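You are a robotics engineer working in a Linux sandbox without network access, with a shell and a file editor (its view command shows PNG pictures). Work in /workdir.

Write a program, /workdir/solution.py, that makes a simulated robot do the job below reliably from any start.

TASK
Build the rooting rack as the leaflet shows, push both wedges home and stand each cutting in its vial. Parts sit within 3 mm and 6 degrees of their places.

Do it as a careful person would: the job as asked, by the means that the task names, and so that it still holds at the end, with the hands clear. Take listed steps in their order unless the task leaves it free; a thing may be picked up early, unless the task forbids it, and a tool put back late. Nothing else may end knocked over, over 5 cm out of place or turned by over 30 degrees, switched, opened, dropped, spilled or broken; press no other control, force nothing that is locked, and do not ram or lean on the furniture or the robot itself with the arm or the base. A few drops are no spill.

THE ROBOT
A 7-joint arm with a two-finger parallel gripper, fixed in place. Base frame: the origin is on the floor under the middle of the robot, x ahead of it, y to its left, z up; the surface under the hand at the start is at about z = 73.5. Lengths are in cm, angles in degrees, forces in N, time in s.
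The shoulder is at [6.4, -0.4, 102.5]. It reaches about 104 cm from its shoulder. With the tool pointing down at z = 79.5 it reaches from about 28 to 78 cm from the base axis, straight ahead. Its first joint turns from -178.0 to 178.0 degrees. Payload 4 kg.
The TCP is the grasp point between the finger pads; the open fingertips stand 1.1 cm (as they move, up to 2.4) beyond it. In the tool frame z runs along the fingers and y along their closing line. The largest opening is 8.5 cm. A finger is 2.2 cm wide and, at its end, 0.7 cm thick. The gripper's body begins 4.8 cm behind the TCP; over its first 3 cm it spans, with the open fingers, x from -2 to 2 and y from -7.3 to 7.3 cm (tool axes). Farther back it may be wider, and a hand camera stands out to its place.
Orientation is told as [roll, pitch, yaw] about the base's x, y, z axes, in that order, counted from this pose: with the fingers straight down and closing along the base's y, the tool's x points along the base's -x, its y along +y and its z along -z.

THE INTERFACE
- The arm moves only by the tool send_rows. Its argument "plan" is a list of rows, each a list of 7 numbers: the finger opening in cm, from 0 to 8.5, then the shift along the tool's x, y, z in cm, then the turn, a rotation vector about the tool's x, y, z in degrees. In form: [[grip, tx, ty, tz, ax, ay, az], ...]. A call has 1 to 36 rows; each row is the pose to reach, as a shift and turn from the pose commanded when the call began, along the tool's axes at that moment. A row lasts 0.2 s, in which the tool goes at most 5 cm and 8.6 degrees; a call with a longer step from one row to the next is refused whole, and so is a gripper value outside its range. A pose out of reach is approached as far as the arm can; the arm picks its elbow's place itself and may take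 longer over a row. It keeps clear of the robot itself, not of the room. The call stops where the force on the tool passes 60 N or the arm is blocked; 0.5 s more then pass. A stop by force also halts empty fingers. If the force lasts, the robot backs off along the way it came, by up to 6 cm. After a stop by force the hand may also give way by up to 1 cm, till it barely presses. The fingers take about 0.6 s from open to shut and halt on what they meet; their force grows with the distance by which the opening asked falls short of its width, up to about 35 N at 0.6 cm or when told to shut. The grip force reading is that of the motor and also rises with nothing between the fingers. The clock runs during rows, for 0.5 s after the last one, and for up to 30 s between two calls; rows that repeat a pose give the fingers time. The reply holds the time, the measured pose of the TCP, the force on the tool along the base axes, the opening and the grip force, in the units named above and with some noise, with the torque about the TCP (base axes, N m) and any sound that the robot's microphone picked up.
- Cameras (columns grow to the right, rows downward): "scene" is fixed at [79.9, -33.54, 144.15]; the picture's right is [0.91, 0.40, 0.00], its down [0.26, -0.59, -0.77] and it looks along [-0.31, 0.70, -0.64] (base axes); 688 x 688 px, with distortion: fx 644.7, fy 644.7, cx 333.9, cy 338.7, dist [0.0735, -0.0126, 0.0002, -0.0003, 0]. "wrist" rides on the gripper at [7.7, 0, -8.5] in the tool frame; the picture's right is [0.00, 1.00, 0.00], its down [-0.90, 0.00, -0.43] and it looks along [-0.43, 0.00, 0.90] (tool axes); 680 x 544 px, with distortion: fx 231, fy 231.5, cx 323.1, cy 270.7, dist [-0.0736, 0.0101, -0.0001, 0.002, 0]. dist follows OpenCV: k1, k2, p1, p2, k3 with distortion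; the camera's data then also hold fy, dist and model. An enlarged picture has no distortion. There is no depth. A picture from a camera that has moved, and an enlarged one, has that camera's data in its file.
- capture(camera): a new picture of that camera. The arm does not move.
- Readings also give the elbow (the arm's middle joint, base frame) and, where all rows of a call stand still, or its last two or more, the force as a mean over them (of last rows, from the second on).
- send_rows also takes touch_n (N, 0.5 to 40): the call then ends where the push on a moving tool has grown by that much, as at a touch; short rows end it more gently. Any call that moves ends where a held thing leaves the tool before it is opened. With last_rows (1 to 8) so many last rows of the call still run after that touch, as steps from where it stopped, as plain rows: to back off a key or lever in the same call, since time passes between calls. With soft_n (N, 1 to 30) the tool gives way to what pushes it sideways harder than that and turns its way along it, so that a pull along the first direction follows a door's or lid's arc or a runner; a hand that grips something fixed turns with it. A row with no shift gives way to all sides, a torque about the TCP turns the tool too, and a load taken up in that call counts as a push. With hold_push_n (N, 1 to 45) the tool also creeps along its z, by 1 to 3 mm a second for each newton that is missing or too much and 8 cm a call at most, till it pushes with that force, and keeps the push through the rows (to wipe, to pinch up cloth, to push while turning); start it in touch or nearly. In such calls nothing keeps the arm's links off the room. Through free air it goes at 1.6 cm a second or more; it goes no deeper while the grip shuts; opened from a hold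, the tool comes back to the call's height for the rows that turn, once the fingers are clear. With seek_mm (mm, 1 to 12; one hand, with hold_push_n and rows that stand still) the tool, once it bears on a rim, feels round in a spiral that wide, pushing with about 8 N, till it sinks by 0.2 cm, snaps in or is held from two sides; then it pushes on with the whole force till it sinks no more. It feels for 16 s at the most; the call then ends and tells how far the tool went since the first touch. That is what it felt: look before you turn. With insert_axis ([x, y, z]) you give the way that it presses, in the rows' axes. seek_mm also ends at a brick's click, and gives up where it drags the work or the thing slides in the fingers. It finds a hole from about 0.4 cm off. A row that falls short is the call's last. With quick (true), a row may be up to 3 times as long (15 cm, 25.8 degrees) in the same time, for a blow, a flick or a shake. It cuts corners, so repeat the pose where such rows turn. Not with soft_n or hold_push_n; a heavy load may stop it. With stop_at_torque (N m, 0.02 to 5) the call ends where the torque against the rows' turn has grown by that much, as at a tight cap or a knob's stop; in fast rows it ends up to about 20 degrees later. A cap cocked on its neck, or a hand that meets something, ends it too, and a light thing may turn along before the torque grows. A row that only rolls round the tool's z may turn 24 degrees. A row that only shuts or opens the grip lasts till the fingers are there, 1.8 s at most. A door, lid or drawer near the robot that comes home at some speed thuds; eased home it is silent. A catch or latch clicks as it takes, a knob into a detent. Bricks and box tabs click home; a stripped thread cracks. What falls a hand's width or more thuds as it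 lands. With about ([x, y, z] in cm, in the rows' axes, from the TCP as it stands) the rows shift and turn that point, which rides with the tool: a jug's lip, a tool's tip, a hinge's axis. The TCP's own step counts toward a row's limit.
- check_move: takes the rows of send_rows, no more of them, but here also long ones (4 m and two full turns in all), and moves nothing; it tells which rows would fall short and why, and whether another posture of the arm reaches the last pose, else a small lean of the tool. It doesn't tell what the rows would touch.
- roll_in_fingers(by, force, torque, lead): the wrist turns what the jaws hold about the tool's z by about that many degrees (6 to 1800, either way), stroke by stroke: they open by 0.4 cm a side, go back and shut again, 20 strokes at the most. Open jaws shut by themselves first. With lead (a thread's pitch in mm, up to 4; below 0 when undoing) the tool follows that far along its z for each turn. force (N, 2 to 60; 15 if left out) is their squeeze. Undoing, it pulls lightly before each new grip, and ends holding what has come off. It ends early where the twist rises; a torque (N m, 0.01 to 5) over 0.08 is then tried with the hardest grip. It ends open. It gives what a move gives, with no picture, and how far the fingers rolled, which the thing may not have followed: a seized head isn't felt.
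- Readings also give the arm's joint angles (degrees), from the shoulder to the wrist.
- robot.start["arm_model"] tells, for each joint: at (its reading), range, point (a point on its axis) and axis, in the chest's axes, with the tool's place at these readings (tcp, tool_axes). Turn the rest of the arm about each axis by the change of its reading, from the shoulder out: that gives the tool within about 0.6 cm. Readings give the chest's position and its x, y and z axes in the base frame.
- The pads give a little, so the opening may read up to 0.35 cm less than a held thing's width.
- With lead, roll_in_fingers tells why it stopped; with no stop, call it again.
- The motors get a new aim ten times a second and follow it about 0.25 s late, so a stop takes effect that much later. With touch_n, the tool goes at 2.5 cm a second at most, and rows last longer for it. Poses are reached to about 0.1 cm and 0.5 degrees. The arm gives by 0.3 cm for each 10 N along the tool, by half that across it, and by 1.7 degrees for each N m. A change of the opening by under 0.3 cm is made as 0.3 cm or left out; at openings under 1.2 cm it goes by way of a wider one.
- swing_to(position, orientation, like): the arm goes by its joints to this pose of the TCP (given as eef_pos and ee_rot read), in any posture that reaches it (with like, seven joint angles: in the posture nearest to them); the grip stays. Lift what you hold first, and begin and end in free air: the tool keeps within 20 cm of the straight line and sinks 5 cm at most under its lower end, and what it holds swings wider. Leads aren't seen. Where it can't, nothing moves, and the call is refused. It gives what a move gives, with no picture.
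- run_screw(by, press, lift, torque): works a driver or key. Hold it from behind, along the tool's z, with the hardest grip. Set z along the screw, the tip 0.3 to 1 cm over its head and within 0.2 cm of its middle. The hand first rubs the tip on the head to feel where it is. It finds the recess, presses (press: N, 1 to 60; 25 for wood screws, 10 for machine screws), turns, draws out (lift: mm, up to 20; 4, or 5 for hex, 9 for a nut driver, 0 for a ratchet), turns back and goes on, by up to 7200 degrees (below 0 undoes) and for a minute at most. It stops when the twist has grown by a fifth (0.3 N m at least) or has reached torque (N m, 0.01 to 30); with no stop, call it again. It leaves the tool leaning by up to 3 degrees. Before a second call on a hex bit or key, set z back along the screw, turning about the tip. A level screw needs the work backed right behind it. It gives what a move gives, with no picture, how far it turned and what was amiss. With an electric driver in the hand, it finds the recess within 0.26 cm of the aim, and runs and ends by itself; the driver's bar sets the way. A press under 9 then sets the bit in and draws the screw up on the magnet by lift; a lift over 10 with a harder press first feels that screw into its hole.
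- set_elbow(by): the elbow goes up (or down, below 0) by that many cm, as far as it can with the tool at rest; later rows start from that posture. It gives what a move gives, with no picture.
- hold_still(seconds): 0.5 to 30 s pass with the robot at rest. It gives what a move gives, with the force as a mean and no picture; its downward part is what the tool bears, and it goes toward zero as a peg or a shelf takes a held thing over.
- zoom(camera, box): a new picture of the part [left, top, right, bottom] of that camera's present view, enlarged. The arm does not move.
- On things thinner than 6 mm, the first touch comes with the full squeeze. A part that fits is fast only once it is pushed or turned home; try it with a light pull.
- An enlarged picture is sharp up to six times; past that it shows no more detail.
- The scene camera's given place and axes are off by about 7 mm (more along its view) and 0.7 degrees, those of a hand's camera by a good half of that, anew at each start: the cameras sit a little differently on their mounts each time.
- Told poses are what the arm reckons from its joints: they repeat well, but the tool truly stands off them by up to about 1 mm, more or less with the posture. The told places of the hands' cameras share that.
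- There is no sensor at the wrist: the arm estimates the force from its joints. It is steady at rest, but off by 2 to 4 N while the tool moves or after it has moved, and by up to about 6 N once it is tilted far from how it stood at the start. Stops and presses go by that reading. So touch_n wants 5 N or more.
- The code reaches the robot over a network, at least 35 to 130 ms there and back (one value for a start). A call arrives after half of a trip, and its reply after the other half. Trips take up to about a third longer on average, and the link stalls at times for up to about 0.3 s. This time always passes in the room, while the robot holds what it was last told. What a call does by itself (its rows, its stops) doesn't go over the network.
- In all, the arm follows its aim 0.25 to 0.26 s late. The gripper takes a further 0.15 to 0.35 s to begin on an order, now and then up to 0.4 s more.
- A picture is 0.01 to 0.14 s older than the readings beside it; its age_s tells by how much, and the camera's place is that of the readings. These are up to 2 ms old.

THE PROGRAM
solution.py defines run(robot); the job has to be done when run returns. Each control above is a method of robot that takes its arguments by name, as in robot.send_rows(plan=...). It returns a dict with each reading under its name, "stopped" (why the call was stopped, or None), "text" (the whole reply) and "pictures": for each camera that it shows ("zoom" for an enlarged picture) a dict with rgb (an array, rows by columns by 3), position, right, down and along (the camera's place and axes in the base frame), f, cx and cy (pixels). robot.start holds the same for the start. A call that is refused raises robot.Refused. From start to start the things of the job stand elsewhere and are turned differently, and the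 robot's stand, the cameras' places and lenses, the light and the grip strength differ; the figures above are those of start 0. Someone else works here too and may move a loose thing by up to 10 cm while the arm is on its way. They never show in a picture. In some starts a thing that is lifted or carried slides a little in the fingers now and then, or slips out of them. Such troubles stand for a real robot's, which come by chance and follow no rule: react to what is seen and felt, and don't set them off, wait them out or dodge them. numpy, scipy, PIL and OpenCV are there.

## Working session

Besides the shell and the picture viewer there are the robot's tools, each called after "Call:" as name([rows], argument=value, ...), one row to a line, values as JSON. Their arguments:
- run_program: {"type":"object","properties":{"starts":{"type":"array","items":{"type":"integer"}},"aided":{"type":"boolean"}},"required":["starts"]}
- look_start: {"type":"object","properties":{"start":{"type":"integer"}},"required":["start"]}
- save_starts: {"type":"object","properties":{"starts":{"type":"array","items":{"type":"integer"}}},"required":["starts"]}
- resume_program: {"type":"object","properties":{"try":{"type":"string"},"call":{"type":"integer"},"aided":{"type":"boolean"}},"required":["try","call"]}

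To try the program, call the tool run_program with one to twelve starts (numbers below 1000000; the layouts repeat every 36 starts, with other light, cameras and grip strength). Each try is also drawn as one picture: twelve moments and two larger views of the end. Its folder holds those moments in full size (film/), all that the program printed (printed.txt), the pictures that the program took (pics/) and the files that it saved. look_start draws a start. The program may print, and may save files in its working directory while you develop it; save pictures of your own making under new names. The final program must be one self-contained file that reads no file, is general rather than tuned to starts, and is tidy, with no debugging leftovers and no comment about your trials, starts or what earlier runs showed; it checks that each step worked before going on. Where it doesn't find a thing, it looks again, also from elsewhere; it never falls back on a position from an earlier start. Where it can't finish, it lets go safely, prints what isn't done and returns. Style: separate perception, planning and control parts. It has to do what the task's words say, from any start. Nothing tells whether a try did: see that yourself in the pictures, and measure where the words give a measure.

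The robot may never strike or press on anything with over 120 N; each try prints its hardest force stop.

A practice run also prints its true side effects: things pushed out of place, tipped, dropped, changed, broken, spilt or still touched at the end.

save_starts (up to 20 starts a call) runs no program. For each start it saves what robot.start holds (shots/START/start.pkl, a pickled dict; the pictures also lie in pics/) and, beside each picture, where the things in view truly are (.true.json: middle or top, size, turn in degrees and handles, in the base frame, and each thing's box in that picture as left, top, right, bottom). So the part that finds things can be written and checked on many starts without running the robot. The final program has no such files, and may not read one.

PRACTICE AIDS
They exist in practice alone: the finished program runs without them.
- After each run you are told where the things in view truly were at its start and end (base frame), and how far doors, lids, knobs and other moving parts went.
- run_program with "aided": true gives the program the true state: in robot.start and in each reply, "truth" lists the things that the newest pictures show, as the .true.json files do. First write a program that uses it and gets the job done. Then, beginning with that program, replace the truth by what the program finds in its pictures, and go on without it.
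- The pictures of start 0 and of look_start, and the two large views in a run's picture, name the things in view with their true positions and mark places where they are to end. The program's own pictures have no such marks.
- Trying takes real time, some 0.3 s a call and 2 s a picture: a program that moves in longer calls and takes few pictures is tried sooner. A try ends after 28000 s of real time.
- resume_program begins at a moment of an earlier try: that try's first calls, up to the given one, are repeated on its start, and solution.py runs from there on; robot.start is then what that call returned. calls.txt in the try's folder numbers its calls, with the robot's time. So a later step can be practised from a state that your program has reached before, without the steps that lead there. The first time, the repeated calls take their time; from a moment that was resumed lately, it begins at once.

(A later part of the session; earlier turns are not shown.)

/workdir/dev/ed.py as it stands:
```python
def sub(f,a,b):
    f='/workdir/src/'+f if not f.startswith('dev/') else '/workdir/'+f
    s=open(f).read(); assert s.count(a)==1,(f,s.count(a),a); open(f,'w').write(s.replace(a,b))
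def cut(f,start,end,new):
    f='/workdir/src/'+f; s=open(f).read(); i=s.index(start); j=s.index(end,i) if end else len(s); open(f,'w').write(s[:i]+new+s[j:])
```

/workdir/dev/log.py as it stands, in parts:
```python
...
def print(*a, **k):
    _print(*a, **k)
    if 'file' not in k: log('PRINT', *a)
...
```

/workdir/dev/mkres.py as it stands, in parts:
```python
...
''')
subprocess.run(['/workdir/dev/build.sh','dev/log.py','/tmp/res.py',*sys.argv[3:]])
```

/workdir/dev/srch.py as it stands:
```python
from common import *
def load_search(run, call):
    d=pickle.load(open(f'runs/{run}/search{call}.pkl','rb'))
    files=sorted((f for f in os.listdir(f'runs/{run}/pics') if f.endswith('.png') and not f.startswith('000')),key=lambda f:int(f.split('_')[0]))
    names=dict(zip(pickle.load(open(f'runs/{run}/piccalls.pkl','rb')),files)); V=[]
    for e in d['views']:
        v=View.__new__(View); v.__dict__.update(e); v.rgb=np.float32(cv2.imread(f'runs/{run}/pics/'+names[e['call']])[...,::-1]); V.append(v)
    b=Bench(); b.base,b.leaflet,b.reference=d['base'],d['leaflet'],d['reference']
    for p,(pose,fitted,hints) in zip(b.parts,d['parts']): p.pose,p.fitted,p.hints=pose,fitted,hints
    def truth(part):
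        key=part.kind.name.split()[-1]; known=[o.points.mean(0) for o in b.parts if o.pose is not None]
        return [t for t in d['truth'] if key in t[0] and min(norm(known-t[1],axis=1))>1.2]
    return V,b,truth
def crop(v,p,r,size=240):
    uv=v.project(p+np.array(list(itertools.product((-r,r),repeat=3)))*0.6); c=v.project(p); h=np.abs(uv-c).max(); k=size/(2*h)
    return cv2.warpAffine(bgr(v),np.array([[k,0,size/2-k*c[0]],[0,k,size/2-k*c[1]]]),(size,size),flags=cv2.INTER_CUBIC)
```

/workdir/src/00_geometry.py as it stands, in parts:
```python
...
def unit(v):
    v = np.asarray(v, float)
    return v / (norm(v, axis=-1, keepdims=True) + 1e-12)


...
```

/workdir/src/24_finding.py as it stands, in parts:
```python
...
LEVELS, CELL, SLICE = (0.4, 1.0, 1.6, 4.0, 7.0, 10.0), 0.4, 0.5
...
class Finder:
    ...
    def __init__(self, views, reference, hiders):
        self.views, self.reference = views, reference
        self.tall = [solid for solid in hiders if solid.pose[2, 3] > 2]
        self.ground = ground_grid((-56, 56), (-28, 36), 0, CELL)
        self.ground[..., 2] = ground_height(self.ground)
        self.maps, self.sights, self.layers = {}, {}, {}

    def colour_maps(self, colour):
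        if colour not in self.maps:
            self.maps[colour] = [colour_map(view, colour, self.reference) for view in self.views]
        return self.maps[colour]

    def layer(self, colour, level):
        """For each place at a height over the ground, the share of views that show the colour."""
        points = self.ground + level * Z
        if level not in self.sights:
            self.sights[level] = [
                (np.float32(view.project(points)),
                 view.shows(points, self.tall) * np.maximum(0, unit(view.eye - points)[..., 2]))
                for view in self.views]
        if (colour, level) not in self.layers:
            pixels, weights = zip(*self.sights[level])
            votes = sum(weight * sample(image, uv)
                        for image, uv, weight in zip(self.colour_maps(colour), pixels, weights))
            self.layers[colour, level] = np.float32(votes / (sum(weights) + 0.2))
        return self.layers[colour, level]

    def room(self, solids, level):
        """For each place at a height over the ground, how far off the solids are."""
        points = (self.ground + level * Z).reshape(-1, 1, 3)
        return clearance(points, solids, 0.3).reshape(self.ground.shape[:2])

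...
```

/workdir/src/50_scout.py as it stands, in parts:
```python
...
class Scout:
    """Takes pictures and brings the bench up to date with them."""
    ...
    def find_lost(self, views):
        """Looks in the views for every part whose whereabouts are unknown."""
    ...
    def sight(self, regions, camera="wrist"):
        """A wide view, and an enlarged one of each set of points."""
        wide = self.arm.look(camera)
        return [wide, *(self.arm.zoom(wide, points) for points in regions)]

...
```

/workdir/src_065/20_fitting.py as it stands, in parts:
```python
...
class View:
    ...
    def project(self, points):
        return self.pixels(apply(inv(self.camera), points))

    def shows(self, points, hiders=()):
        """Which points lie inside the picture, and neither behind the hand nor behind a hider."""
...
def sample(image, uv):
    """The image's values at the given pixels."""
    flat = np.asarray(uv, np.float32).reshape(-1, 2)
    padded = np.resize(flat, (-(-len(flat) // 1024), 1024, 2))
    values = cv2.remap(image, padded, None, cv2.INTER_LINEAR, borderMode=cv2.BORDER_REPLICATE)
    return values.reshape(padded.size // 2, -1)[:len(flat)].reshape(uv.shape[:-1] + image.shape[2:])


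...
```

View /workdir/view/a.png

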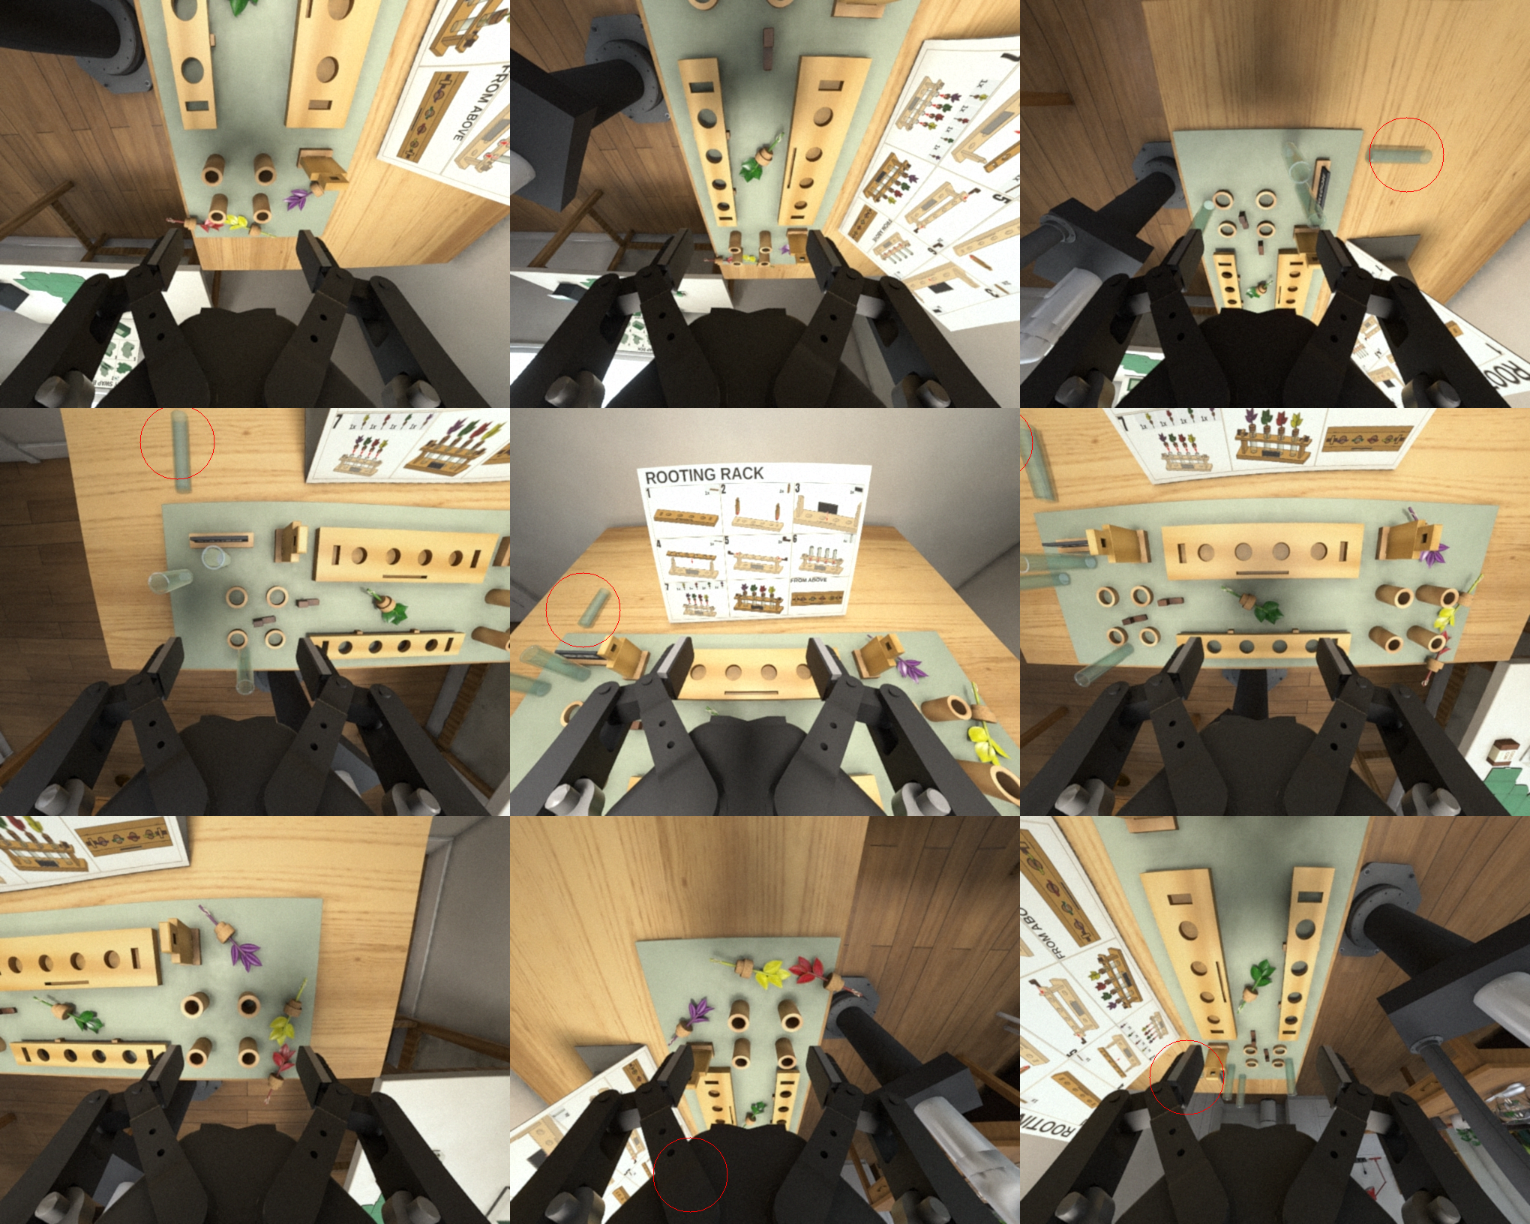

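```bash
cd /workdir; cat src/00_geometry.py src/40_control.py
```

```text
"""Builds the rooting rack: cheeks, slate, top rail, wedges, vials and cuttings, in that order.

Lengths are in cm and angles in degrees. Poses are 4 x 4 matrices in the board frame: its origin
lies on the work board under the middle of the rack, x runs along the rack to the right, y away
from the robot and z up.
"""
import itertools
from contextlib import suppress
from dataclasses import dataclass, field, replace
from functools import cached_property, lru_cache

import cv2
import numpy as np
from numpy.linalg import inv, norm
from scipy import ndimage
from scipy.signal import find_peaks
from scipy.sparse.csgraph import dijkstra
from scipy.spatial.transform import Rotation

# ==================================================================================================
# Geometry
# ==================================================================================================

X, Y, Z = np.eye(3)


def unit(v):
    v = np.asarray(v, float)
    return v / (norm(v, axis=-1, keepdims=True) + 1e-12)


def rigid(rotation=np.eye(3), position=(0, 0, 0)):
    pose = np.eye(4)
    pose[:3, :3], pose[:3, 3] = rotation, position
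    return pose


def shift(*position):
    return rigid(position=np.ravel(position))


def turn(axis, angle):
    return rigid(Rotation.from_rotvec(unit(axis) * angle, degrees=True).as_matrix())


def twist(step):
    """The pose for a shift and a rotation vector, six numbers in all; or poses for rows of them."""
    step = np.asarray(step, float)
    pose = np.tile(np.eye(4), (*step.shape[:-1], 1, 1))
    pose[..., :3, :3] = Rotation.from_rotvec(step[..., 3:], degrees=True).as_matrix()
    pose[..., :3, 3] = step[..., :3]
    return pose


def untwist(pose):
    return np.r_[pose[:3, 3], Rotation.from_matrix(pose[:3, :3]).as_rotvec(degrees=True)]


def frame(position, z, x):
    """The pose with the given z axis whose x axis comes nearest to the given one."""
    z = unit(z)
    x = unit(x - z * np.dot(z, x))
    return rigid(np.c_[x, np.cross(z, x), z], position)


def apply(pose, points):
    return np.asarray(points, float) @ pose[:3, :3].T + pose[:3, 3]


def heading(angle):
    return np.array([np.cos(np.radians(angle)), np.sin(np.radians(angle)), 0.0])


def bearing(v):
    return np.degrees(np.arctan2(v[1], v[0]))


def wrapped(angle):
    return (angle + 180) % 360 - 180


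def angle_between(a, b):
    return np.degrees(np.arccos(np.clip(np.dot(unit(a), unit(b)), -1, 1)))


def gap(a, b):
    """The distance and the angle between two poses."""
    step = untwist(inv(a) @ b)
    return norm(step[:3]), norm(step[3:])


class Solid:
    """A box, or a cylinder about its own z axis."""

    def __init__(self, pose, half, is_round=False):
        self.pose, self.half, self.is_round = pose, np.asarray(half, float), is_round

    def moved(self, pose):
        return Solid(pose @ self.pose, self.half, self.is_round)

    def swollen(self, by):
        return Solid(self.pose, self.half + by, self.is_round)

    @cached_property
    def inverse(self):
        return inv(self.pose)

    def distance(self, points):
        """Signed distance of points from the surface."""
        q = np.abs(apply(self.inverse, points))
        if self.is_round:
            out = np.stack([np.hypot(q[..., 0], q[..., 1]), q[..., 2]], -1) - self.half[1:]
        else:
            out = q - self.half
        return norm(np.maximum(out, 0), axis=-1) + np.minimum(out.max(-1), 0)

    def hides(self, eye, points):
        """Which of the points (one to a row) lie behind this solid as seen from the eye."""
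        rays, to_centre = points - eye, self.pose[:3, 3] - eye
        hidden = (np.maximum(rays @ to_centre, 0) ** 2 >= np.einsum("ij,ij->i", rays, rays)
                  * (to_centre @ to_centre - self.half @ self.half))
        origin, half = apply(self.inverse, eye), self.half - 0.03
        ray = rays[hidden] @ self.inverse[:3, :3].T + 1e-9
        a, b = (-half - origin) / ray, (half - origin) / ray
        enter, leave = np.minimum(a, b).max(1), np.maximum(a, b).min(1)
        if self.is_round:
            square = (ray[:, :2] ** 2).sum(1)
            nearest = -(ray[:, :2] @ origin[:2]) / square
            room = nearest ** 2 - (origin[:2] @ origin[:2] - half[0] ** 2) / square
            chord = np.where(room > 0, np.sqrt(np.abs(room)), -1)
            enter, leave = np.maximum(enter, nearest - chord), np.minimum(leave, nearest + chord)
        hidden[hidden] = (enter < leave) & (enter < 1) & (leave > 0)
        return hidden

    def skin(self, spacing):
        """Points spread over the surface."""
        ticks = [np.linspace(-h, h, int(np.ceil(2 * h / spacing)) + 1) for h in self.half]
        if self.is_round:
            count = max(6, int(2 * np.pi * self.half[0] / spacing) + 1)
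            ring = self.half[0] * heading_fan(count)
            points = np.vstack([ring + z * Z for z in ticks[2]] + [ticks[2][[0, -1], None] * Z])
        else:
            points = np.stack(np.meshgrid(*ticks), -1).reshape(-1, 3)
            points = points[(np.abs(points) > self.half - 1e-6).any(1)]
        return apply(self.pose, points)


def heading_fan(count):
    return np.array([heading(a) for a in np.arange(count) * 360 / count])


def moved(solids, pose):
    return [solid.moved(pose) for solid in solids]


def distance_from(solids, points):
    return np.min([solid.distance(points) for solid in solids], 0)


def box(x, y, z):
    """A box between the given (low, high) bounds."""
    bounds = np.array([x, y, z], float)
    return Solid(shift(bounds.mean(1)), np.abs(bounds[:, 1] - bounds[:, 0]) / 2)


def post(radius, z, x=0.0, y=0.0):
    return Solid(shift(x, y, np.mean(z)), (radius, radius, (z[1] - z[0]) / 2), True)


def span(half):
    return -half, half


PIECE = 7  # points to a piece of edge


def line(a, b, length=1.2):
    """A straight edge cut into pieces of about the given length, without its very ends."""
    a, b = np.asarray(a, float), np.asarray(b, float)
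    count, end = max(1, round(norm(b - a) / length)), min(0.2, 0.15 / norm(b - a))
    return a + np.linspace(end, 1 - end, count * PIECE).reshape(count, PIECE, 1) * (b - a)


def circle(radius, z, x=0.0, y=0.0, count=12):
    return (radius * heading_fan(count * PIECE) + (x, y, z)).reshape(count, PIECE, 3)


def outline(corners, length=1.2):
    return np.vstack([line(a, b, length) for a, b in zip(corners, np.roll(corners, -1, 0))])


def rectangle(x, y, z, length=1.2):
    corners = [(x[0], y[0], z), (x[1], y[0], z), (x[1], y[1], z), (x[0], y[1], z)]
    return outline(np.array(corners), length)


def prism(corners, half_depth, length=1.2):
    """The edges of a flat figure extruded to both sides by the vector half_depth."""
    corners = np.array(corners, float)
    return np.vstack([outline(corners + half_depth, length), outline(corners - half_depth, length)]
                     + [line(c - half_depth, c + half_depth, length) for c in corners])


def block(x, half_y, z, length=0.6):
    """The edges of a box."""
    corners = (x[0], 0, z[0]), (x[1], 0, z[0]), (x[1], 0, z[1]), (x[0], 0, z[1])
    return prism(corners, half_y * Y, length)


@dataclass
class Shape:
    """A rigid thing in its own frame."""
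    edges: np.ndarray                            # pieces of its sharp edges
    solids: list                                 # the room that it takes up
    rods: list = field(default_factory=list)     # (radius, from z, to z) of its round sides
    opaque: list = None                          # the solids that hide things; all, if not given

    def __post_init__(self):
        self.opaque = self.solids if self.opaque is None else self.opaque
        self.skin = np.vstack([solid.skin(0.7) for solid in self.solids])

    def pieces(self, eye):
        """The edges and, as seen from the eye, the contours of the round sides."""
        pieces, away = [self.edges], norm(eye[:2])
        for radius, low, high in self.rods:
            if away > 1.2 * radius:
                for side in span(np.degrees(np.arccos(radius / away))):
                    foot = radius * heading(bearing(eye) + side)
                    pieces.append(line(foot + low * Z, foot + high * Z, 0.7))
        return np.vstack(pieces)


# ==================================================================================================
# Control
# ==================================================================================================

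class Setback(Exception):
    """A step did not work out; the job looks again and retries."""


class Hindered(Setback):
    """The hand could not get to where it was meant to go."""


class GiveUp(Exception):
    """The job cannot be finished."""


class Arm:
    """Moves the hand and takes pictures, all in the board frame."""

    def __init__(self, robot):
        self.robot, self.reading, self.opening = robot, robot.start, 8.5
        self.hold = None    # "firm" or "light" while something is carried
        self.mount_errors = {"wrist": np.eye(4), "scene": np.eye(4)}
        self.told_aim, self.readings = told_tool(robot.start), 1
        self.set_board(np.eye(4))

    def set_board(self, board):
        start = self.robot.start
        chest = rigid(np.transpose(start["chest axes"]), start["chest position"])
        self.board, self.kinematics = board, Kinematics(start["arm_model"], inv(board) @ chest)

    @property
    def tool(self):
        return inv(self.board) @ told_tool(self.reading)

    @property
    def aim(self):
        """The pose last commanded, from which the next rows count."""
        return inv(self.board) @ self.told_aim

    @property
    def joints(self):
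        return np.array(self.reading["joint angles"])

    @property
    def width(self):
        return self.reading["grip_width"]

    @property
    def feels_something(self):
        return self.width > 0.15 and self.reading["grasp_force"] > 0.35

    def locate(self, view):
        return view.locate(self.board, self.mount_errors[view.name])

    def view(self, picture, camera):
        return self.locate(View(picture, camera, self.reading))

    def look(self, camera="wrist"):
        return self.view(self.robot.capture(camera=camera)["pictures"][camera], camera)

    def zoom(self, view, points):
        """An enlarged picture of the part of the present view in which the points lie."""
        uv = np.clip(view.project(points), 0, view.size)
        low, high = uv.min(0), uv.max(0)
        half = np.clip((0.55 * (high - low) / view.size).max(), 0.085, 0.5) * view.size
        middle = np.clip((low + high) / 2, half, view.size - half)
        bounds = [int(edge) for edge in (*(middle - half), *(middle + half))]
        picture = self.robot.zoom(camera=view.name, box=bounds)["pictures"]["zoom"]
        return self.view(picture, view.name)

    def note(self, reading, expected, may_touch=False):
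        """Takes in a reading; tells whether the move ended at a touch."""
        self.reading, stopped = reading, reading["stopped"]
        lag = untwist(inv(expected) @ told_tool(reading))  # poses scatter, so the aim is averaged
        self.readings = 1 if norm(lag[:3]) > 0.2 or norm(lag[3:]) > 1 else min(self.readings + 1, 6)
        self.told_aim = expected @ twist(lag / self.readings)
        if self.hold == "firm" and not self.feels_something:
            raise Setback("it slipped out of the fingers")
        if stopped and not may_touch:
            raise Hindered(f"the arm was {stopped}")
        return bool(stopped)

    def send(self, steps, **options):
        plan = [[float(self.opening), *map(float, step)] for step in steps]
        reading = self.robot.send_rows(plan=plan, **options)
        return self.note(reading, self.told_aim @ twist(steps[-1]),
                         may_touch="touch_n" in options or not np.any(steps))

    def trace(self, poses, stride=4.0, **options):
        """Takes the tool through closely spaced poses; tells whether it ended at a touch."""
        poses = list(poses)
        while poses:
            origin, steps = inv(self.aim), [np.zeros(6)]
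            while poses and len(steps) < 30 and norm(steps[-1][3:]) < 130:
                step = untwist(origin @ poses.pop(0))
                change = step - steps[-1]
                count = int(max(norm(change[:3]) / stride, norm(change[3:]) / 8.2)) + 1
                steps += list(np.linspace(steps[-1], step, count + 1)[1:])
            if self.send(steps[1:], **options):
                return True
        return False

    def glide(self, goal, stride=2.0, **options):
        """Moves in a straight line."""
        start = self.aim
        step = untwist(inv(start) @ goal)
        count = int(max(norm(step[:3]) / stride, norm(step[3:]) / 5)) + 1
        return self.trace([start @ twist(step * (k + 1) / count) for k in range(count)], **options)

    def grip(self, opening):
        self.opening, self.hold = opening, None
        self.send([np.zeros(6)] * 2)

    def grip_gently(self, width):
        """Shuts on a soft thing by one least step from just clear of it.

        Jaws that go on from a touch, or that are held well short of their aim, bite hard.
        """
        for clear in width + np.array([0.045] * 5 + [0.0, -0.08]):
            self.grip(width + 0.6)
            self.grip(clear + 0.045)
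            if self.width > clear:
                self.grip(min(self.width, self.opening) - 0.2)
                if self.reading["grasp_force"] > 0.8:
                    return

    def swing(self, posture):
        """Goes by the joints, in short stages: on a long one the arm may take a way of its own."""
        count = int(np.abs(posture - self.joints)[:6].max() / 40) + 1
        for stage in np.linspace(self.joints, posture, count + 1)[1:]:
            told = self.board @ self.kinematics.forward(stage[None])[0][0]
            angles = Rotation.from_matrix(told[:3, :3] @ FINGERS_DOWN).as_euler("xyz", degrees=True)
            try:
                self.note(self.robot.swing_to(position=told[:3, 3].tolist(), like=stage.tolist(),
                                              orientation=angles.tolist()), told)
            except self.robot.Refused:
                self.trace(self.kinematics.forward(between(self.joints, stage))[0])

    def travel(self, posture, points, solids):
        """Takes the arm to a posture, keeping the points (tool frame) clear of the solids."""
        route = plan_route(self.kinematics, self.joints, posture, points, solids, self.hold)
        if route is None:
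            raise Hindered("no free way for the arm")
        for stage in route:
            change = np.abs(stage - self.joints)
            if change[[0, 2, 4, 6]].max() > 20:
                self.swing(stage)
            elif change.max() > 0.5:
                self.trace(self.kinematics.forward(between(self.joints, stage))[0])
```

```bash
cd /workdir; cat > /tmp/e1.py <<'E'
import sys; sys.path.insert(0,'/workdir/dev'); from ed import *
cut('24_finding.py','    def layer(self, colour, level):','    def room(self, solids, level):','''    def sight(self, level):
        """For each view, where the places at a height over the ground show in it, and how well."""
        points = self.ground + level * Z
        return [(np.float32(view.project(points)), np.float32(
            view.shows(points, self.tall) * np.maximum(0, unit(view.eye - points)[..., 2])))
            for view in self.views]

    def layer(self, colour, level):
        """For each place at a height over the ground, the share of views that show the colour."""
        if (colour, level) not in self.layers:
            pixels, weights = zip(*self.sights.get(level) or self.sight(level))
            votes = sum(weight * sample(image, uv)
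                        for image, uv, weight in zip(self.colour_maps(colour), pixels, weights))
            self.layers[colour, level] = np.float32(votes / (sum(weights) + 0.2))
        return self.layers[colour, level]

''')
sub('24_finding.py','''        self.maps, self.sights, self.layers = {}, {}, {}
''','''        self.sights = {level: self.sight(level) for level in LEVELS}
        self.maps, self.layers = {}, {}
''')
E
cat dev/ed.py; python3 /tmp/e1.py; sed -n 44,85p src/24_finding.py; dev/build.sh;  OMP_NUM_THREADS=1 dev/py dev/t_mem.py 066_start1731:136 066_start2026:182 066_start2026:210
```

```text
def sub(f,a,b):
    f='/workdir/src/'+f if not f.startswith('dev/') else '/workdir/'+f
    s=open(f).read(); assert s.count(a)==1,(f,s.count(a),a); open(f,'w').write(s.replace(a,b))
def cut(f,start,end,new):
    f='/workdir/src/'+f; s=open(f).read(); i=s.index(start); j=s.index(end,i) if end else len(s); open(f,'w').write(s[:i]+new+s[j:])
class Finder:
    """Finds parts in several views: their colours vote for places, their edges settle the pose."""

    def __init__(self, views, reference, hiders):
        self.views, self.reference = views, reference
        self.tall = [solid for solid in hiders if solid.pose[2, 3] > 2]
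        self.ground = ground_grid((-56, 56), (-28, 36), 0, CELL)
        self.ground[..., 2] = ground_height(self.ground)
        self.sights = {level: self.sight(level) for level in LEVELS}
        self.maps, self.layers = {}, {}

    def colour_maps(self, colour):
        if colour not in self.maps:
            self.maps[colour] = [colour_map(view, colour, self.reference) for view in self.views]
        return self.maps[colour]

    def sight(self, level):
        """For each view, where the places at a height over the ground show in it, and how well."""
        points = self.ground + level * Z
        return [(np.float32(view.project(points)), np.float32(
            view.shows(points, self.tall) * np.maximum(0, unit(view.eye - points)[..., 2])))
            for view in self.views]

    def layer(self, colour, level):
        """For each place at a height over the ground, the share of views that show the colour."""
        if (colour, level) not in self.layers:
            pixels, weights = zip(*self.sights.get(level) or self.sight(level))
            votes = sum(weight * sample(image, uv)
                        for image, uv, weight in zip(self.colour_maps(colour), pixels, weights))
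            self.layers[colour, level] = np.float32(votes / (sum(weights) + 0.2))
        return self.layers[colour, level]

    def room(self, solids, level):
        """For each place at a height over the ground, how far off the solids are."""
        points = (self.ground + level * Z).reshape(-1, 1, 3)
        return clearance(points, solids, 0.3).reshape(self.ground.shape[:2])

    def votes(self, kind, rest, taken):
        """How well the colours agree with the kind resting like this, at each place."""
        reach = CELL * np.ceil((np.abs(apply(rest, kind.shape.skin)[:, :2]).max() + 1.5) / CELL)
        patch, shares = ground_grid(span(reach), span(reach), 0, CELL), []
        for colour, solids in kind.colours:
start 120.590336
9 views 162.459648 ['slate']
after 326.934528 peak 385.78 31 [array([-3.55,  0.78,  5.98])]
del 286.973952
gc 286.973952
9 views 286.982144 ['top rail', 'vial']
after 331.03872 peak 390.236 64 [None, None]
del 331.03872
gc 331.03872
11 views 331.03872 ['top rail', 'vial']
after 371.032064 peak 431.456 72 [None, array([ -6.16, -11.84,  -0.29])]
del 371.032064
gc 371.032064
```

```bash
cd /workdir; cat > dev/t_mem2.py <<'E'
from srch import *
import tracemalloc, solution as S
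tracemalloc.start()
def wrap(cls,nm):
    f=getattr(cls,nm)
    def g(*a,**k):
        c0=tracemalloc.get_traced_memory()[0]; tracemalloc.reset_peak(); r=f(*a,**k); c,p=tracemalloc.get_traced_memory(); print(cls.__name__,nm,round(c0/1e6),'->',round(c/1e6),'peak',round(p/1e6)); return r
    setattr(cls,nm,g)
for c,n in ((Finder,'__init__'),(Finder,'find'),(Finder,'near'),(Swarm,'__init__'),(Swarm,'leaders')): wrap(c,n)
V,b,truth=load_search('066_start1731',136); Scout(None,b).find_lost(V); print(tracemalloc.get_traced_memory())
E
OMP_NUM_THREADS=1 dev/py dev/t_mem2.py; cat src/20_fitting.py | sed -n 1,80p
```

```text
Finder __init__ 40 -> 70 peak 75
Finder find 177 -> 178 peak 182
Finder near 178 -> 178 peak 202
Finder near 178 -> 178 peak 202
Swarm __init__ 179 -> 208 peak 222
Swarm leaders 208 -> 208 peak 254
(40255497, 254360237)
# ==================================================================================================
# Perception: pictures and edge fitting
# ==================================================================================================

class View:
    """A picture with its camera, and the hand as it stood then."""

    def __init__(self, picture, camera, reading):
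        self.rgb = np.asarray(picture["rgb"], np.float32)
        self.size = np.array(self.rgb.shape[1::-1])
        self.focal = np.array([picture["f"], picture.get("fy", picture["f"])])
        self.centre = np.array([picture["cx"], picture["cy"]]) - 0.5
        self.distortion = picture.get("dist", np.zeros(5))
        axes = Rotation.from_matrix(np.c_[picture["right"], picture["down"], picture["along"]])
        self.told = rigid(axes.as_matrix(), picture["position"]), told_tool(reading)
        self.name, self.opening = camera, round(reading["grip_width"], 1)
        self.camera, self.tool = self.told

    def locate(self, board, mount_error):
        """Puts the view into the board frame."""
        self.camera, self.tool = inv(board) @ self.told[0] @ mount_error, inv(board) @ self.told[1]
        return self

    def silhouette(self, solids):
        mask = np.zeros(self.rgb.shape[:2], np.uint8)
        for solid in solids:
            local = apply(inv(self.camera), solid.skin(1.5))
            local = local[(local[:, 2] > 1) & (norm(local[:, :2], axis=1) < 2.3 * local[:, 2])]
            if len(local):
                cv2.fillConvexPoly(mask, cv2.convexHull(np.int32(np.rint(self.pixels(local)))), 1)
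        return mask

    @property
    def eye(self):
        return self.camera[:3, 3]

    def pixels(self, local):
        """Where points given in the camera's axes appear."""
        k1, k2, p1, p2, k3 = self.distortion
        xy = np.clip(local[..., :2] / np.maximum(local[..., 2:], 1e-3), -2.5, 2.5)
        x, y = xy[..., 0], xy[..., 1]
        r2 = x * x + y * y
        radial = 1 + r2 * (k1 + r2 * (k2 + r2 * k3))
        return np.stack([x * radial + 2 * p1 * x * y + p2 * (r2 + 2 * x * x),
                         y * radial + 2 * p2 * x * y + p1 * (r2 + 2 * y * y)],
                        -1) * self.focal + self.centre

    def project(self, points):
        return self.pixels(apply(inv(self.camera), points))

    def shows(self, points, hiders=()):
        """Which points lie inside the picture, and neither behind the hand nor behind a hider."""
        local = apply(inv(self.camera), points)
        uv = self.pixels(local)
        seen = (local[..., 2] > 2) & (uv > 3).all(-1) & (uv < self.size - 4).all(-1)
        hand = hand_solids(self.opening)
        if self.name == "wrist":  # it sees all that is between the fingers, and not its own housing
            hand = hand_solids(self.opening + 0.4)[:-4]
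        for solid in [*(solid.swollen(0.08) for solid in moved(hand, self.tool)), *hiders]:
            seen[seen] = ~solid.hides(self.eye, points[seen])
        return seen


def told_tool(reading):
    rotation = Rotation.from_euler("xyz", reading["ee_rot"], degrees=True).as_matrix()
    return rigid(rotation @ FINGERS_DOWN, reading["eef_pos"])


def sample(image, uv):
    """The image's values at the given pixels."""
    flat = np.asarray(uv, np.float32).reshape(-1, 2)
    padded = np.resize(flat, (-(-len(flat) // 1024), 1024, 2))
    values = cv2.remap(image, padded, None, cv2.INTER_LINEAR, borderMode=cv2.BORDER_REPLICATE)
    return values.reshape(padded.size // 2, -1)[:len(flat)].reshape(uv.shape[:-1] + image.shape[2:])


def visible_pieces(view, shape, pose, hiders=()):
    """The pieces of a shape's edges that a view shows in full."""
    pieces = shape.pieces(apply(inv(pose), view.eye))
    probes = apply(pose, pieces[:, ::3])
```

```bash
cd /workdir; cat src/12_kinds.py; sed -n 1,112p src/10_kit.py
```

```text
@dataclass
class Pinch:
    """A place on a part where two opposite faces can be gripped."""
    centre: tuple
    across: np.ndarray
    width: float
    depths: tuple       # how far past the centre the fingertips may reach, best first
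    cost: float = 0.0


@dataclass(eq=False)
class Kind:
    """A sort of part: its shape, its colours, how it comes to rest and where it can be held."""
    name: str
    shape: Shape
    colours: list       # (colour, the solids of that colour)
    rests: list         # poses on level ground, up to a shift and a turn about the vertical
    pinches: list
    turns: int = 1      # so many turns about its own z axis look alike; 0 for any
    slack: tuple = 0, 0  # how far it strays from such a rest: height, tilt
    is_soft: bool = False
    tumbles: tuple = ()  # further rests that a fall may leave it in


def lying(axis, angle, height):
    return shift(0, 0, height) @ turn(axis, angle)


def all_round(z, width, depths, cost=0.0):
    return [Pinch((0, 0, z), heading(angle), width, depths, cost) for angle in range(0, 180, 15)]


CHEEKS = Kind("cheek", CHEEK, [("wood", CHEEK.solids)], [lying(Y, 90, 0.6)],
              [Pinch((0, 0, 6.4), X, 1.2, (1.2,)), Pinch((0, 0, 7.8), Y, 3.2, (1.3, 0.5), 1.0),
               Pinch((0, 0, 5.0), Y, 5.4, (1.0, 0.3, -0.2), 1.5)], 2)
SLATES = Kind("slate", SLATE, [("slate", [SLATE.solids[0].swollen(0.2)])],
              [np.eye(4), lying(X, 90, 0.25), lying(Y, 90, 4.5), lying(Y, -90, 4.5)],
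              [*(Pinch((x, 0, 3.0), Y, 0.5, (1.1,), 0.3 * abs(x)) for x in (0, -2, 2)),
               Pinch((0, 0, 2.0), Z, 4.0, (0.0, -0.4, -0.63, -0.92), 2.0)])
RAILS = Kind("top rail", RAIL, [("wood", RAIL.solids)], [np.eye(4)],
             [Pinch((x, 0, 0.5), Y, 5.0, (0.9, 0.3), 0.4 * abs(x)) for x in (0, -2, 2)], 2)
WEDGES = Kind("wedge", WEDGE, [("walnut", WEDGE.solids)],
              [np.eye(4), lying(X, 90, 0.6), lying(X, -90, 0.6), lying(Y, -90, 2.2)],
              [Pinch((-1.75, 0, 1.2), Y, 1.2, (0.8, 0.4, 0.0)),
               Pinch((-0.9, 0, 1.3), Y, 1.2, (0.2,), 1.5),
               *(Pinch((x, 0, 0.6), Y, 1.2, (0.3, 0.0), 2.0) for x in (-1, 0, 1, 1.8)),
               Pinch((0, 0, 0.6), X, 4.4, (0.35, 0.2), 3.0),
               Pinch((-1.3, 0, 1), Z, 2.0, (0.2, -0.42), 2.0),
               Pinch((-1.0, 0, 1), Z, 2.0, (0.2, -0.2), 2.0)],
              tumbles=(lying(Y, 180, 2.0), lying(Y, 153.4, 1.6)))
VIALS = Kind("vial", VIAL, [("glass", VIAL.solids)], [np.eye(4), lying(X, 90, VIAL_RADIUS)],
             [*all_round(9.8, 2.8, (1.1, 0.5)), *all_round(6.5, 2.8, (1.0, 0.5), 2.0),
              *all_round(2.6, 2.8, (0.8,), 4.0)], 0)
CUTTINGS = {
    colour: Kind(f"{colour} cutting", CUTTING, [(colour, LEAF_FAN), ("wood", CORK)],
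                 [lying(X, 96, 1.55)],
                 all_round(1.3, 2.9, (0.7, 0.4))
                 + [Pinch((x, 0, 0.2), Z, 2.45, (-0.35,), 3.0 + abs(x)) for x in (0, -0.5, 0.5)],
                 0, (0.15, 8), True)
    for colour in ("purple", "green", "red", "yellow")}


@dataclass(eq=False)
class Part:
    kind: Kind
    pose: np.ndarray = None     # None while its whereabouts are unknown
    fitted: bool = False        # whether it is in its place in the rack
    hints: tuple = ()           # poses near which it may be, while it is lost
    evidence: float = 0.0       # how much speaks for it lying this way round and not the other

    def lose(self):
        self.pose, self.hints = None, (self.pose,)

    @property
    def solids(self):
        return [] if self.pose is None else moved(self.kind.shape.solids, self.pose)

    @property
    def hiders(self):
        return [] if self.pose is None else moved(self.kind.shape.opaque, self.pose)

    @property
    def points(self):
        return apply(self.pose, self.kind.shape.skin)


@dataclass
class Seat:
    """A place in the rack."""
    name: str
    kind: Kind
    pose: np.ndarray
    entry: np.ndarray           # from where the part is let go back to where it starts to go in
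    mouths: list                # the points to watch as it goes in, in the part's frame
    short: tuple = 0, 0, 0      # from its place to where it is let go, if it is pressed home after
    part: Part = None           # the part that sits in it

    def poses(self, base):
        count = self.kind.turns or 24
        return np.array([base @ self.pose @ turn(Z, 360 * k / count) for k in range(count)])

    def goals(self, base):
        return self.poses(base @ shift(self.short))

    def miss(self, base, pose):
        """How far the middle of a part at this pose is from its place, and how far it is turned."""
        middle = self.kind.shape.skin.mean(0) * Z
        distance = norm(apply(pose, middle) - apply(base @ self.pose, middle))
        if self.kind.turns:
            return distance, min(gap(goal, pose)[1] for goal in self.poses(base))
        return distance, angle_between(pose[:3, 2], Z)

    def takes(self, base, pose):
        distance, angle = self.miss(base, pose)
        return distance < 0.35 + 1.35 * norm(self.short) and angle < 6


def rack_seats(leaf_order):
    """The rack's places in the leaflet's order."""
    sides = (("left", -1), ("right", 1))
    return [
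        *(Seat(f"{name} cheek", CHEEKS, shift(side * MORTISE_X, 0, BASE_TOP), 1.15 * Z, [2 * Z])
          for name, side in sides),
        Seat("slate", SLATES, shift(0, SLOT_Y, SOCKET_FLOOR), (BASE_TOP - SOCKET_FLOOR) * Z,
             [2 * Z]),
        Seat("top rail", RAILS, shift(0, 0, RAIL_SEAT), 2.75 * Z,
             [x * X + 2 * Z for x in span(MORTISE_X)]),
        *(Seat(f"{name} wedge", WEDGES, shift(side * 14.0, 0, RAIL_TOP) @ turn(Z, 90 + 90 * side),
               0.9 * side * X, [-X], 1.7 * side * X) for name, side in sides),
        *(Seat(f"vial {k + 1}", VIALS, shift(x, 0, SOCKET_FLOOR), (RAIL_TOP - SOCKET_FLOOR) * Z,
               [11 * Z]) for k, x in enumerate(SOCKETS_X)),
        *(Seat(f"{colour} cutting", CUTTINGS[colour], shift(x, 0, SOCKET_FLOOR + VIAL_LENGTH),
               4.8 * Z, [Z]) for colour, x in zip(leaf_order, SOCKETS_X))]


ABOVE_VIALS = 12.5  # the height at which the hand passes over everything loose
BLANKET = box(span(70), (-70, 32), (-5, ABOVE_VIALS - 2.8))
OFF_TABLE = [box(span(70), (-60, -26.2), span(30)), box((52, 70), span(60), span(30)),
             box((-70, -52), span(60), span(30))]


class Bench:
    """What is known of the things on the table."""

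    GROUND = [box(BOARD_X, BOARD_Y, (-3, 0)), box(span(70), (-25, 70), (-5, TABLE_Z))]
    FENCE = [box(span(5), (-30, 70), (-5, 90)).moved(shift(x, 0, 0)) for x in span(74)]

    def __init__(self):
        self.base, self.leaflet, self.reference = np.eye(4), None, None
        self.parts = [*(Part(CHEEKS, rest) for rest in CHEEK_RESTS), Part(SLATES, SLATE_REST),
                      Part(RAILS, RAIL_REST), *map(Part, [WEDGES] * 2 + [VIALS] * 4),
                      *map(Part, CUTTINGS.values())]

    def of(self, kinds):
        return [part for part in self.parts if not kinds or part.kind in kinds]

    def loose(self, *kinds):
        return [part for part in self.of(kinds) if not part.fitted]

    def known(self, *kinds):
        return [part for part in self.loose(*kinds) if part.pose is not None]

    def fitted(self, *kinds):
        return [part for part in self.of(kinds) if part.fitted]

    def lost(self):
        """The parts to look for, the plainest to see first."""
        return sorted((part for part in self.parts if part.pose is None),
                      key=lambda part: (part.kind is VIALS, part.kind is WEDGES))

    def accept(self, seat, part):
        part.pose = min(seat.poses(self.base), key=lambda pose: gap(pose, part.pose)[1])
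        part.fitted, seat.part = True, part

    def rack(self, *without):
        return [*moved(BASE.solids, self.base),
                *(solid for part in self.fitted() if part not in without for solid in part.solids)]

    def rack_top(self):
        """The parts into which the next part goes, as one shape."""
        pieces = [(part.kind.shape, part.pose) for part in self.fitted(CHEEKS, RAILS, VIALS)]
        pieces += [] if self.fitted(RAILS) else [(BASE, self.base)]
        return Shape(np.vstack([apply(pose, shape.edges) for shape, pose in pieces]),
                     [solid for shape, pose in pieces for solid in moved(shape.opaque, pose)])

    def move_rack(self, by):
        self.base = by @ self.base
        for part in self.fitted():
            part.pose = by @ part.pose

    def clutter(self, *without):
        """Everything else that stands about; glass, which topples, gets a wider berth."""
        return [*self.FENCE, *FIXTURES.solids, *moved(LEAFLET.solids, self.leaflet),
                *(solid.swollen(0.4 * (part.kind is VIALS)) for part in self.loose()
                  if part not in without for solid in part.solids)]

    def solids(self, *without):
        return [*self.GROUND, *self.rack(*without), *self.clutter(*without)]

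    def obstacles(self, *without):
        """What a travelling hand avoids; loose things may have been moved to anywhere."""
        return [BLANKET, *self.solids(*without)]

    def hiders(self, *without):
        return [*moved(BASE.solids, self.base), *FIXTURES.solids,
                *(solid for part in self.parts if part not in without for solid in part.hiders)]


# ==================================================================================================
# The kit and the hand
# ==================================================================================================

BOARD_HEIGHT = 74.4                    # over the floor, roughly; it is measured at the start
BOARD_X, BOARD_Y, TABLE_Z = (-44, 44), (-23.5, 9), -0.9
BASE_TOP, RAIL_SEAT, RAIL_TOP, SOCKET_FLOOR = 2.0, 8.0, 9.0, 0.8
MORTISE_X, SOCKETS_X, SLOT_Y = 13.8, (-9.6, -3.2, 3.2, 9.6), -3.5
VIAL_RADIUS, VIAL_LENGTH = 1.4, 11.0
RINGS = list(itertools.product((-31.0, -23.5), (-7.5, -16.0)))
TUBES = list(itertools.product((23.5, 32.0), (-7.5, -16.0)))
CHEEK_RESTS = (shift(-22.5, 1.5, 1.36), shift(22.5, 1.5, 1.36))
SLATE_REST, RAIL_REST = shift(-33.5, 2.5, 0.4), shift(0, -17.5, 1.2)


def pierced_top(half_width, z):
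    """The top edges that the base and the rail share: outline, mortises and round holes."""
    return np.vstack([rectangle(span(17), span(half_width), z, 2.0)]
                     + [rectangle((x - 0.64, x + 0.64), span(1.64), z) for x in span(MORTISE_X)]
                     + [circle(1.46, z, x, count=10) for x in SOCKETS_X])


def mirrored(half_profile):
    return [(0, y, z) for y, z in half_profile] + [(0, -y, z) for y, z in half_profile[::-1]]


BASE = Shape(np.vstack([pierced_top(4.5, BASE_TOP),
                        rectangle(span(4.54), (SLOT_Y - 0.29, SLOT_Y + 0.29), BASE_TOP)]),
             [box(span(17), span(4.5), (0, BASE_TOP))])
FIXTURES = Shape(
    np.vstack([circle(r, 1.2, x, y, 8) for x, y in RINGS for r in (1.48, 2.0)]
              + [circle(r, 5.4, x, y, 8) for x, y in TUBES for r in (1.1, 1.7)]),
    [post(2.0, (0, 1.2), x, y) for x, y in RINGS] + [post(1.7, (0, 5.4), x, y) for x, y in TUBES]
    + [box((x - 1.7, x + 1.7), (-1.3, 4.3), (0, 1.2)) for x in span(22.5)]
    + [box((-39.05, -27.95), (1.3, 3.7), (0, 1.2))]
    + [box((x - 0.5, x + 0.5), (-20.7, -14.3), (0, 1.2)) for x in span(6.4)])

# Origins: a cheek's amid its lower shoulders, a cutting's under its collar, the others' underneath.
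CHEEK = Shape(
    np.vstack([prism(mirrored([(2.67, 0.03), (2.67, 5.97)]), 0.57 * X, 0.9),
               prism(mirrored([(1.6, -1), (1.6, 0)]), 0.6 * X, 0.6),
               prism(mirrored([(1.6, 6), (1.6, 8.6)]), 0.6 * X, 0.6),
               prism(mirrored([(0.64, 7), (0.64, 7.86)]), 0.6 * X, 0.6),
               rectangle(span(0.45), span(1.45), 8.75, 0.6)]),
    [box(span(0.6), span(2.7), (0, 6)), box(span(0.6), span(1.6), (-1.15, 8.75))],
    opaque=[box(span(0.58), span(2.68), (0.02, 5.98)), box(span(0.6), span(1.6), (-1, 8.6))])
SLATE = Shape(block(span(4.5), 0.25, (0, 4), 0.9), [box(span(4.5), span(0.25), (0, 4))])
LETTERING = box(span(3.6), span(0.25), (2.0, 3.1))  # on both faces
UPSIDE_DOWN = shift(4 * Z) @ turn(Y, 180)
RAIL = Shape(np.vstack([pierced_top(2.5, 1.0), rectangle(span(17), span(2.5), 0.0, 2.0)]),
             [box(span(17), span(2.5), (0, 1))])
WEDGE_HEAD = box((-2.2, -0.4), span(0.6), (0, 2))
WEDGE = Shape(
    np.vstack([block((-2.18, -0.42), 0.58, (0.02, 1.98)), block((-0.4, 2.0), 0.6, (0, 0.8)),
               outline(np.array(mirrored([(0.4, 0.2), (0.4, 0.6)])) + 2.2 * X, 0.6)]),
    [WEDGE_HEAD, box(span(2.2), span(0.6), (0, 0.8))],
    opaque=[WEDGE_HEAD.swollen(-0.02), box((-0.5, 2.0), span(0.6), (0, 0.8)),
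            box((1.9, 2.2), span(0.4), (0.2, 0.6))])
VIAL = Shape(
    np.vstack([circle(r, z)
               for r, z in ((1.4, 11), (1.2, 11), (1.08, 10.89), (1.08, 0.4), (1.4, 0.2))]),
    [post(VIAL_RADIUS, (0, VIAL_LENGTH))], [(1.4, 0.2, 11), (1.08, 0.4, 10.89)], [])
VIAL_ENDS = Shape(np.vstack([VIAL.edges, circle(1.2, 0)]), VIAL.solids, [], [])
END_FOR_END = shift(VIAL_LENGTH * Z) @ turn(Y, 180)
CORK = [post(1.45, (0, 1.3)), post(1.35, (1.2, 1.4)), post(1.05, (-0.9, 0))]
STEM = post(0.2, (-5, 5.2))
LEAF_FAN = [box(span(2.2), span(0.7), (3.2, 6.0)), box(span(1.2), span(0.7), (6.0, 7.9))]
CUTTING = Shape(
    np.vstack([circle(r, z) for r, z in ((1.35, 1.4), (1.45, 1.3), (1.45, 0), (0.93, -1))]),
    [*CORK, STEM, *LEAF_FAN],
    [(1.45, 0, 1.3), (1.05, -0.88, 0), (0.2, -4.8, -1), (0.2, 1.4, 3.0)], [*CORK, STEM])
LEAFLET = Shape(rectangle(span(21), (0, 29.7), 0.0, 2.5), [box(span(21), (-0.5, 29.7), (-0.8, 0))])
LEAFLET_LEAN = shift(0, 0, -0.3) @ turn(X, 60)

PAD_LENGTH = 3.75
FINGERS_DOWN = np.diag([-1.0, 1.0, -1.0])   # the tool's axes at zero roll, pitch and yaw


def fingertip(opening):
    """How far the fingertips stand beyond the TCP; the fingers swing on links."""
    return np.sqrt(5.715 ** 2 - (opening / 2 - 0.52) ** 2) - 3.28


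def link(a, b, half_width, half_thickness):
    a, b = np.array(a, float), np.array(b, float)
    return Solid(frame((a + b) / 2, b - a, X), (half_width, half_thickness, norm(b - a) / 2 + 0.5))


@lru_cache(maxsize=None)
def hand_solids(opening):
    """The hand in the tool frame, pads first."""
    tip, half = fingertip(opening), opening / 2
    crank = np.interp(opening, (0, 4, 8.5), (5.7, 6.3, 6.3)), -6.3 - 0.29 * opening
    finger = [box(span(1.1), (half, half + 0.7), (tip - PAD_LENGTH, tip)),
              box(span(0.75), (half + 0.7, half + 1.35), (tip - 4.2, tip - 0.65)),
              box(span(1.4), (half + 0.15, half + 2.5), (tip - 5.6, tip - 3.9)),
              link((0, half + 2.5, tip - 5), (0, *crank), 1.7, 0.65),
              link((0, half + 0.75, tip - 4.6), (0, 1.27, -7.9), 1.95, 0.6),
              link((0, 3.5, -8.6), (0, *crank), 0.6, 0.8)]
    return [part.moved(turn(Z, side)) for part in finger for side in (0, 180)] + [
        box(span(1.5), span(2.6), (-7, -4.8)), box(span(1.5), span(4.2), (-10.2, -6.8)),
        post(3.8, (-24, -10.1)), box((-5.7, -3.4), span(1.4), (-12.5, -8.2)),
        box((3.5, 8), span(4.8), (-17.7, -13.9)), box((3.5, 7), span(0.7), (-13.3, -10.2)),
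        box((6.2, 9.9), span(1.4), (-11.7, -8.1))]


@lru_cache(maxsize=None)
def hand_skin(opening):
    return np.vstack([solid.skin(0.6 if k < 4 else 1.5)
                      for k, solid in enumerate(hand_solids(opening))])
```

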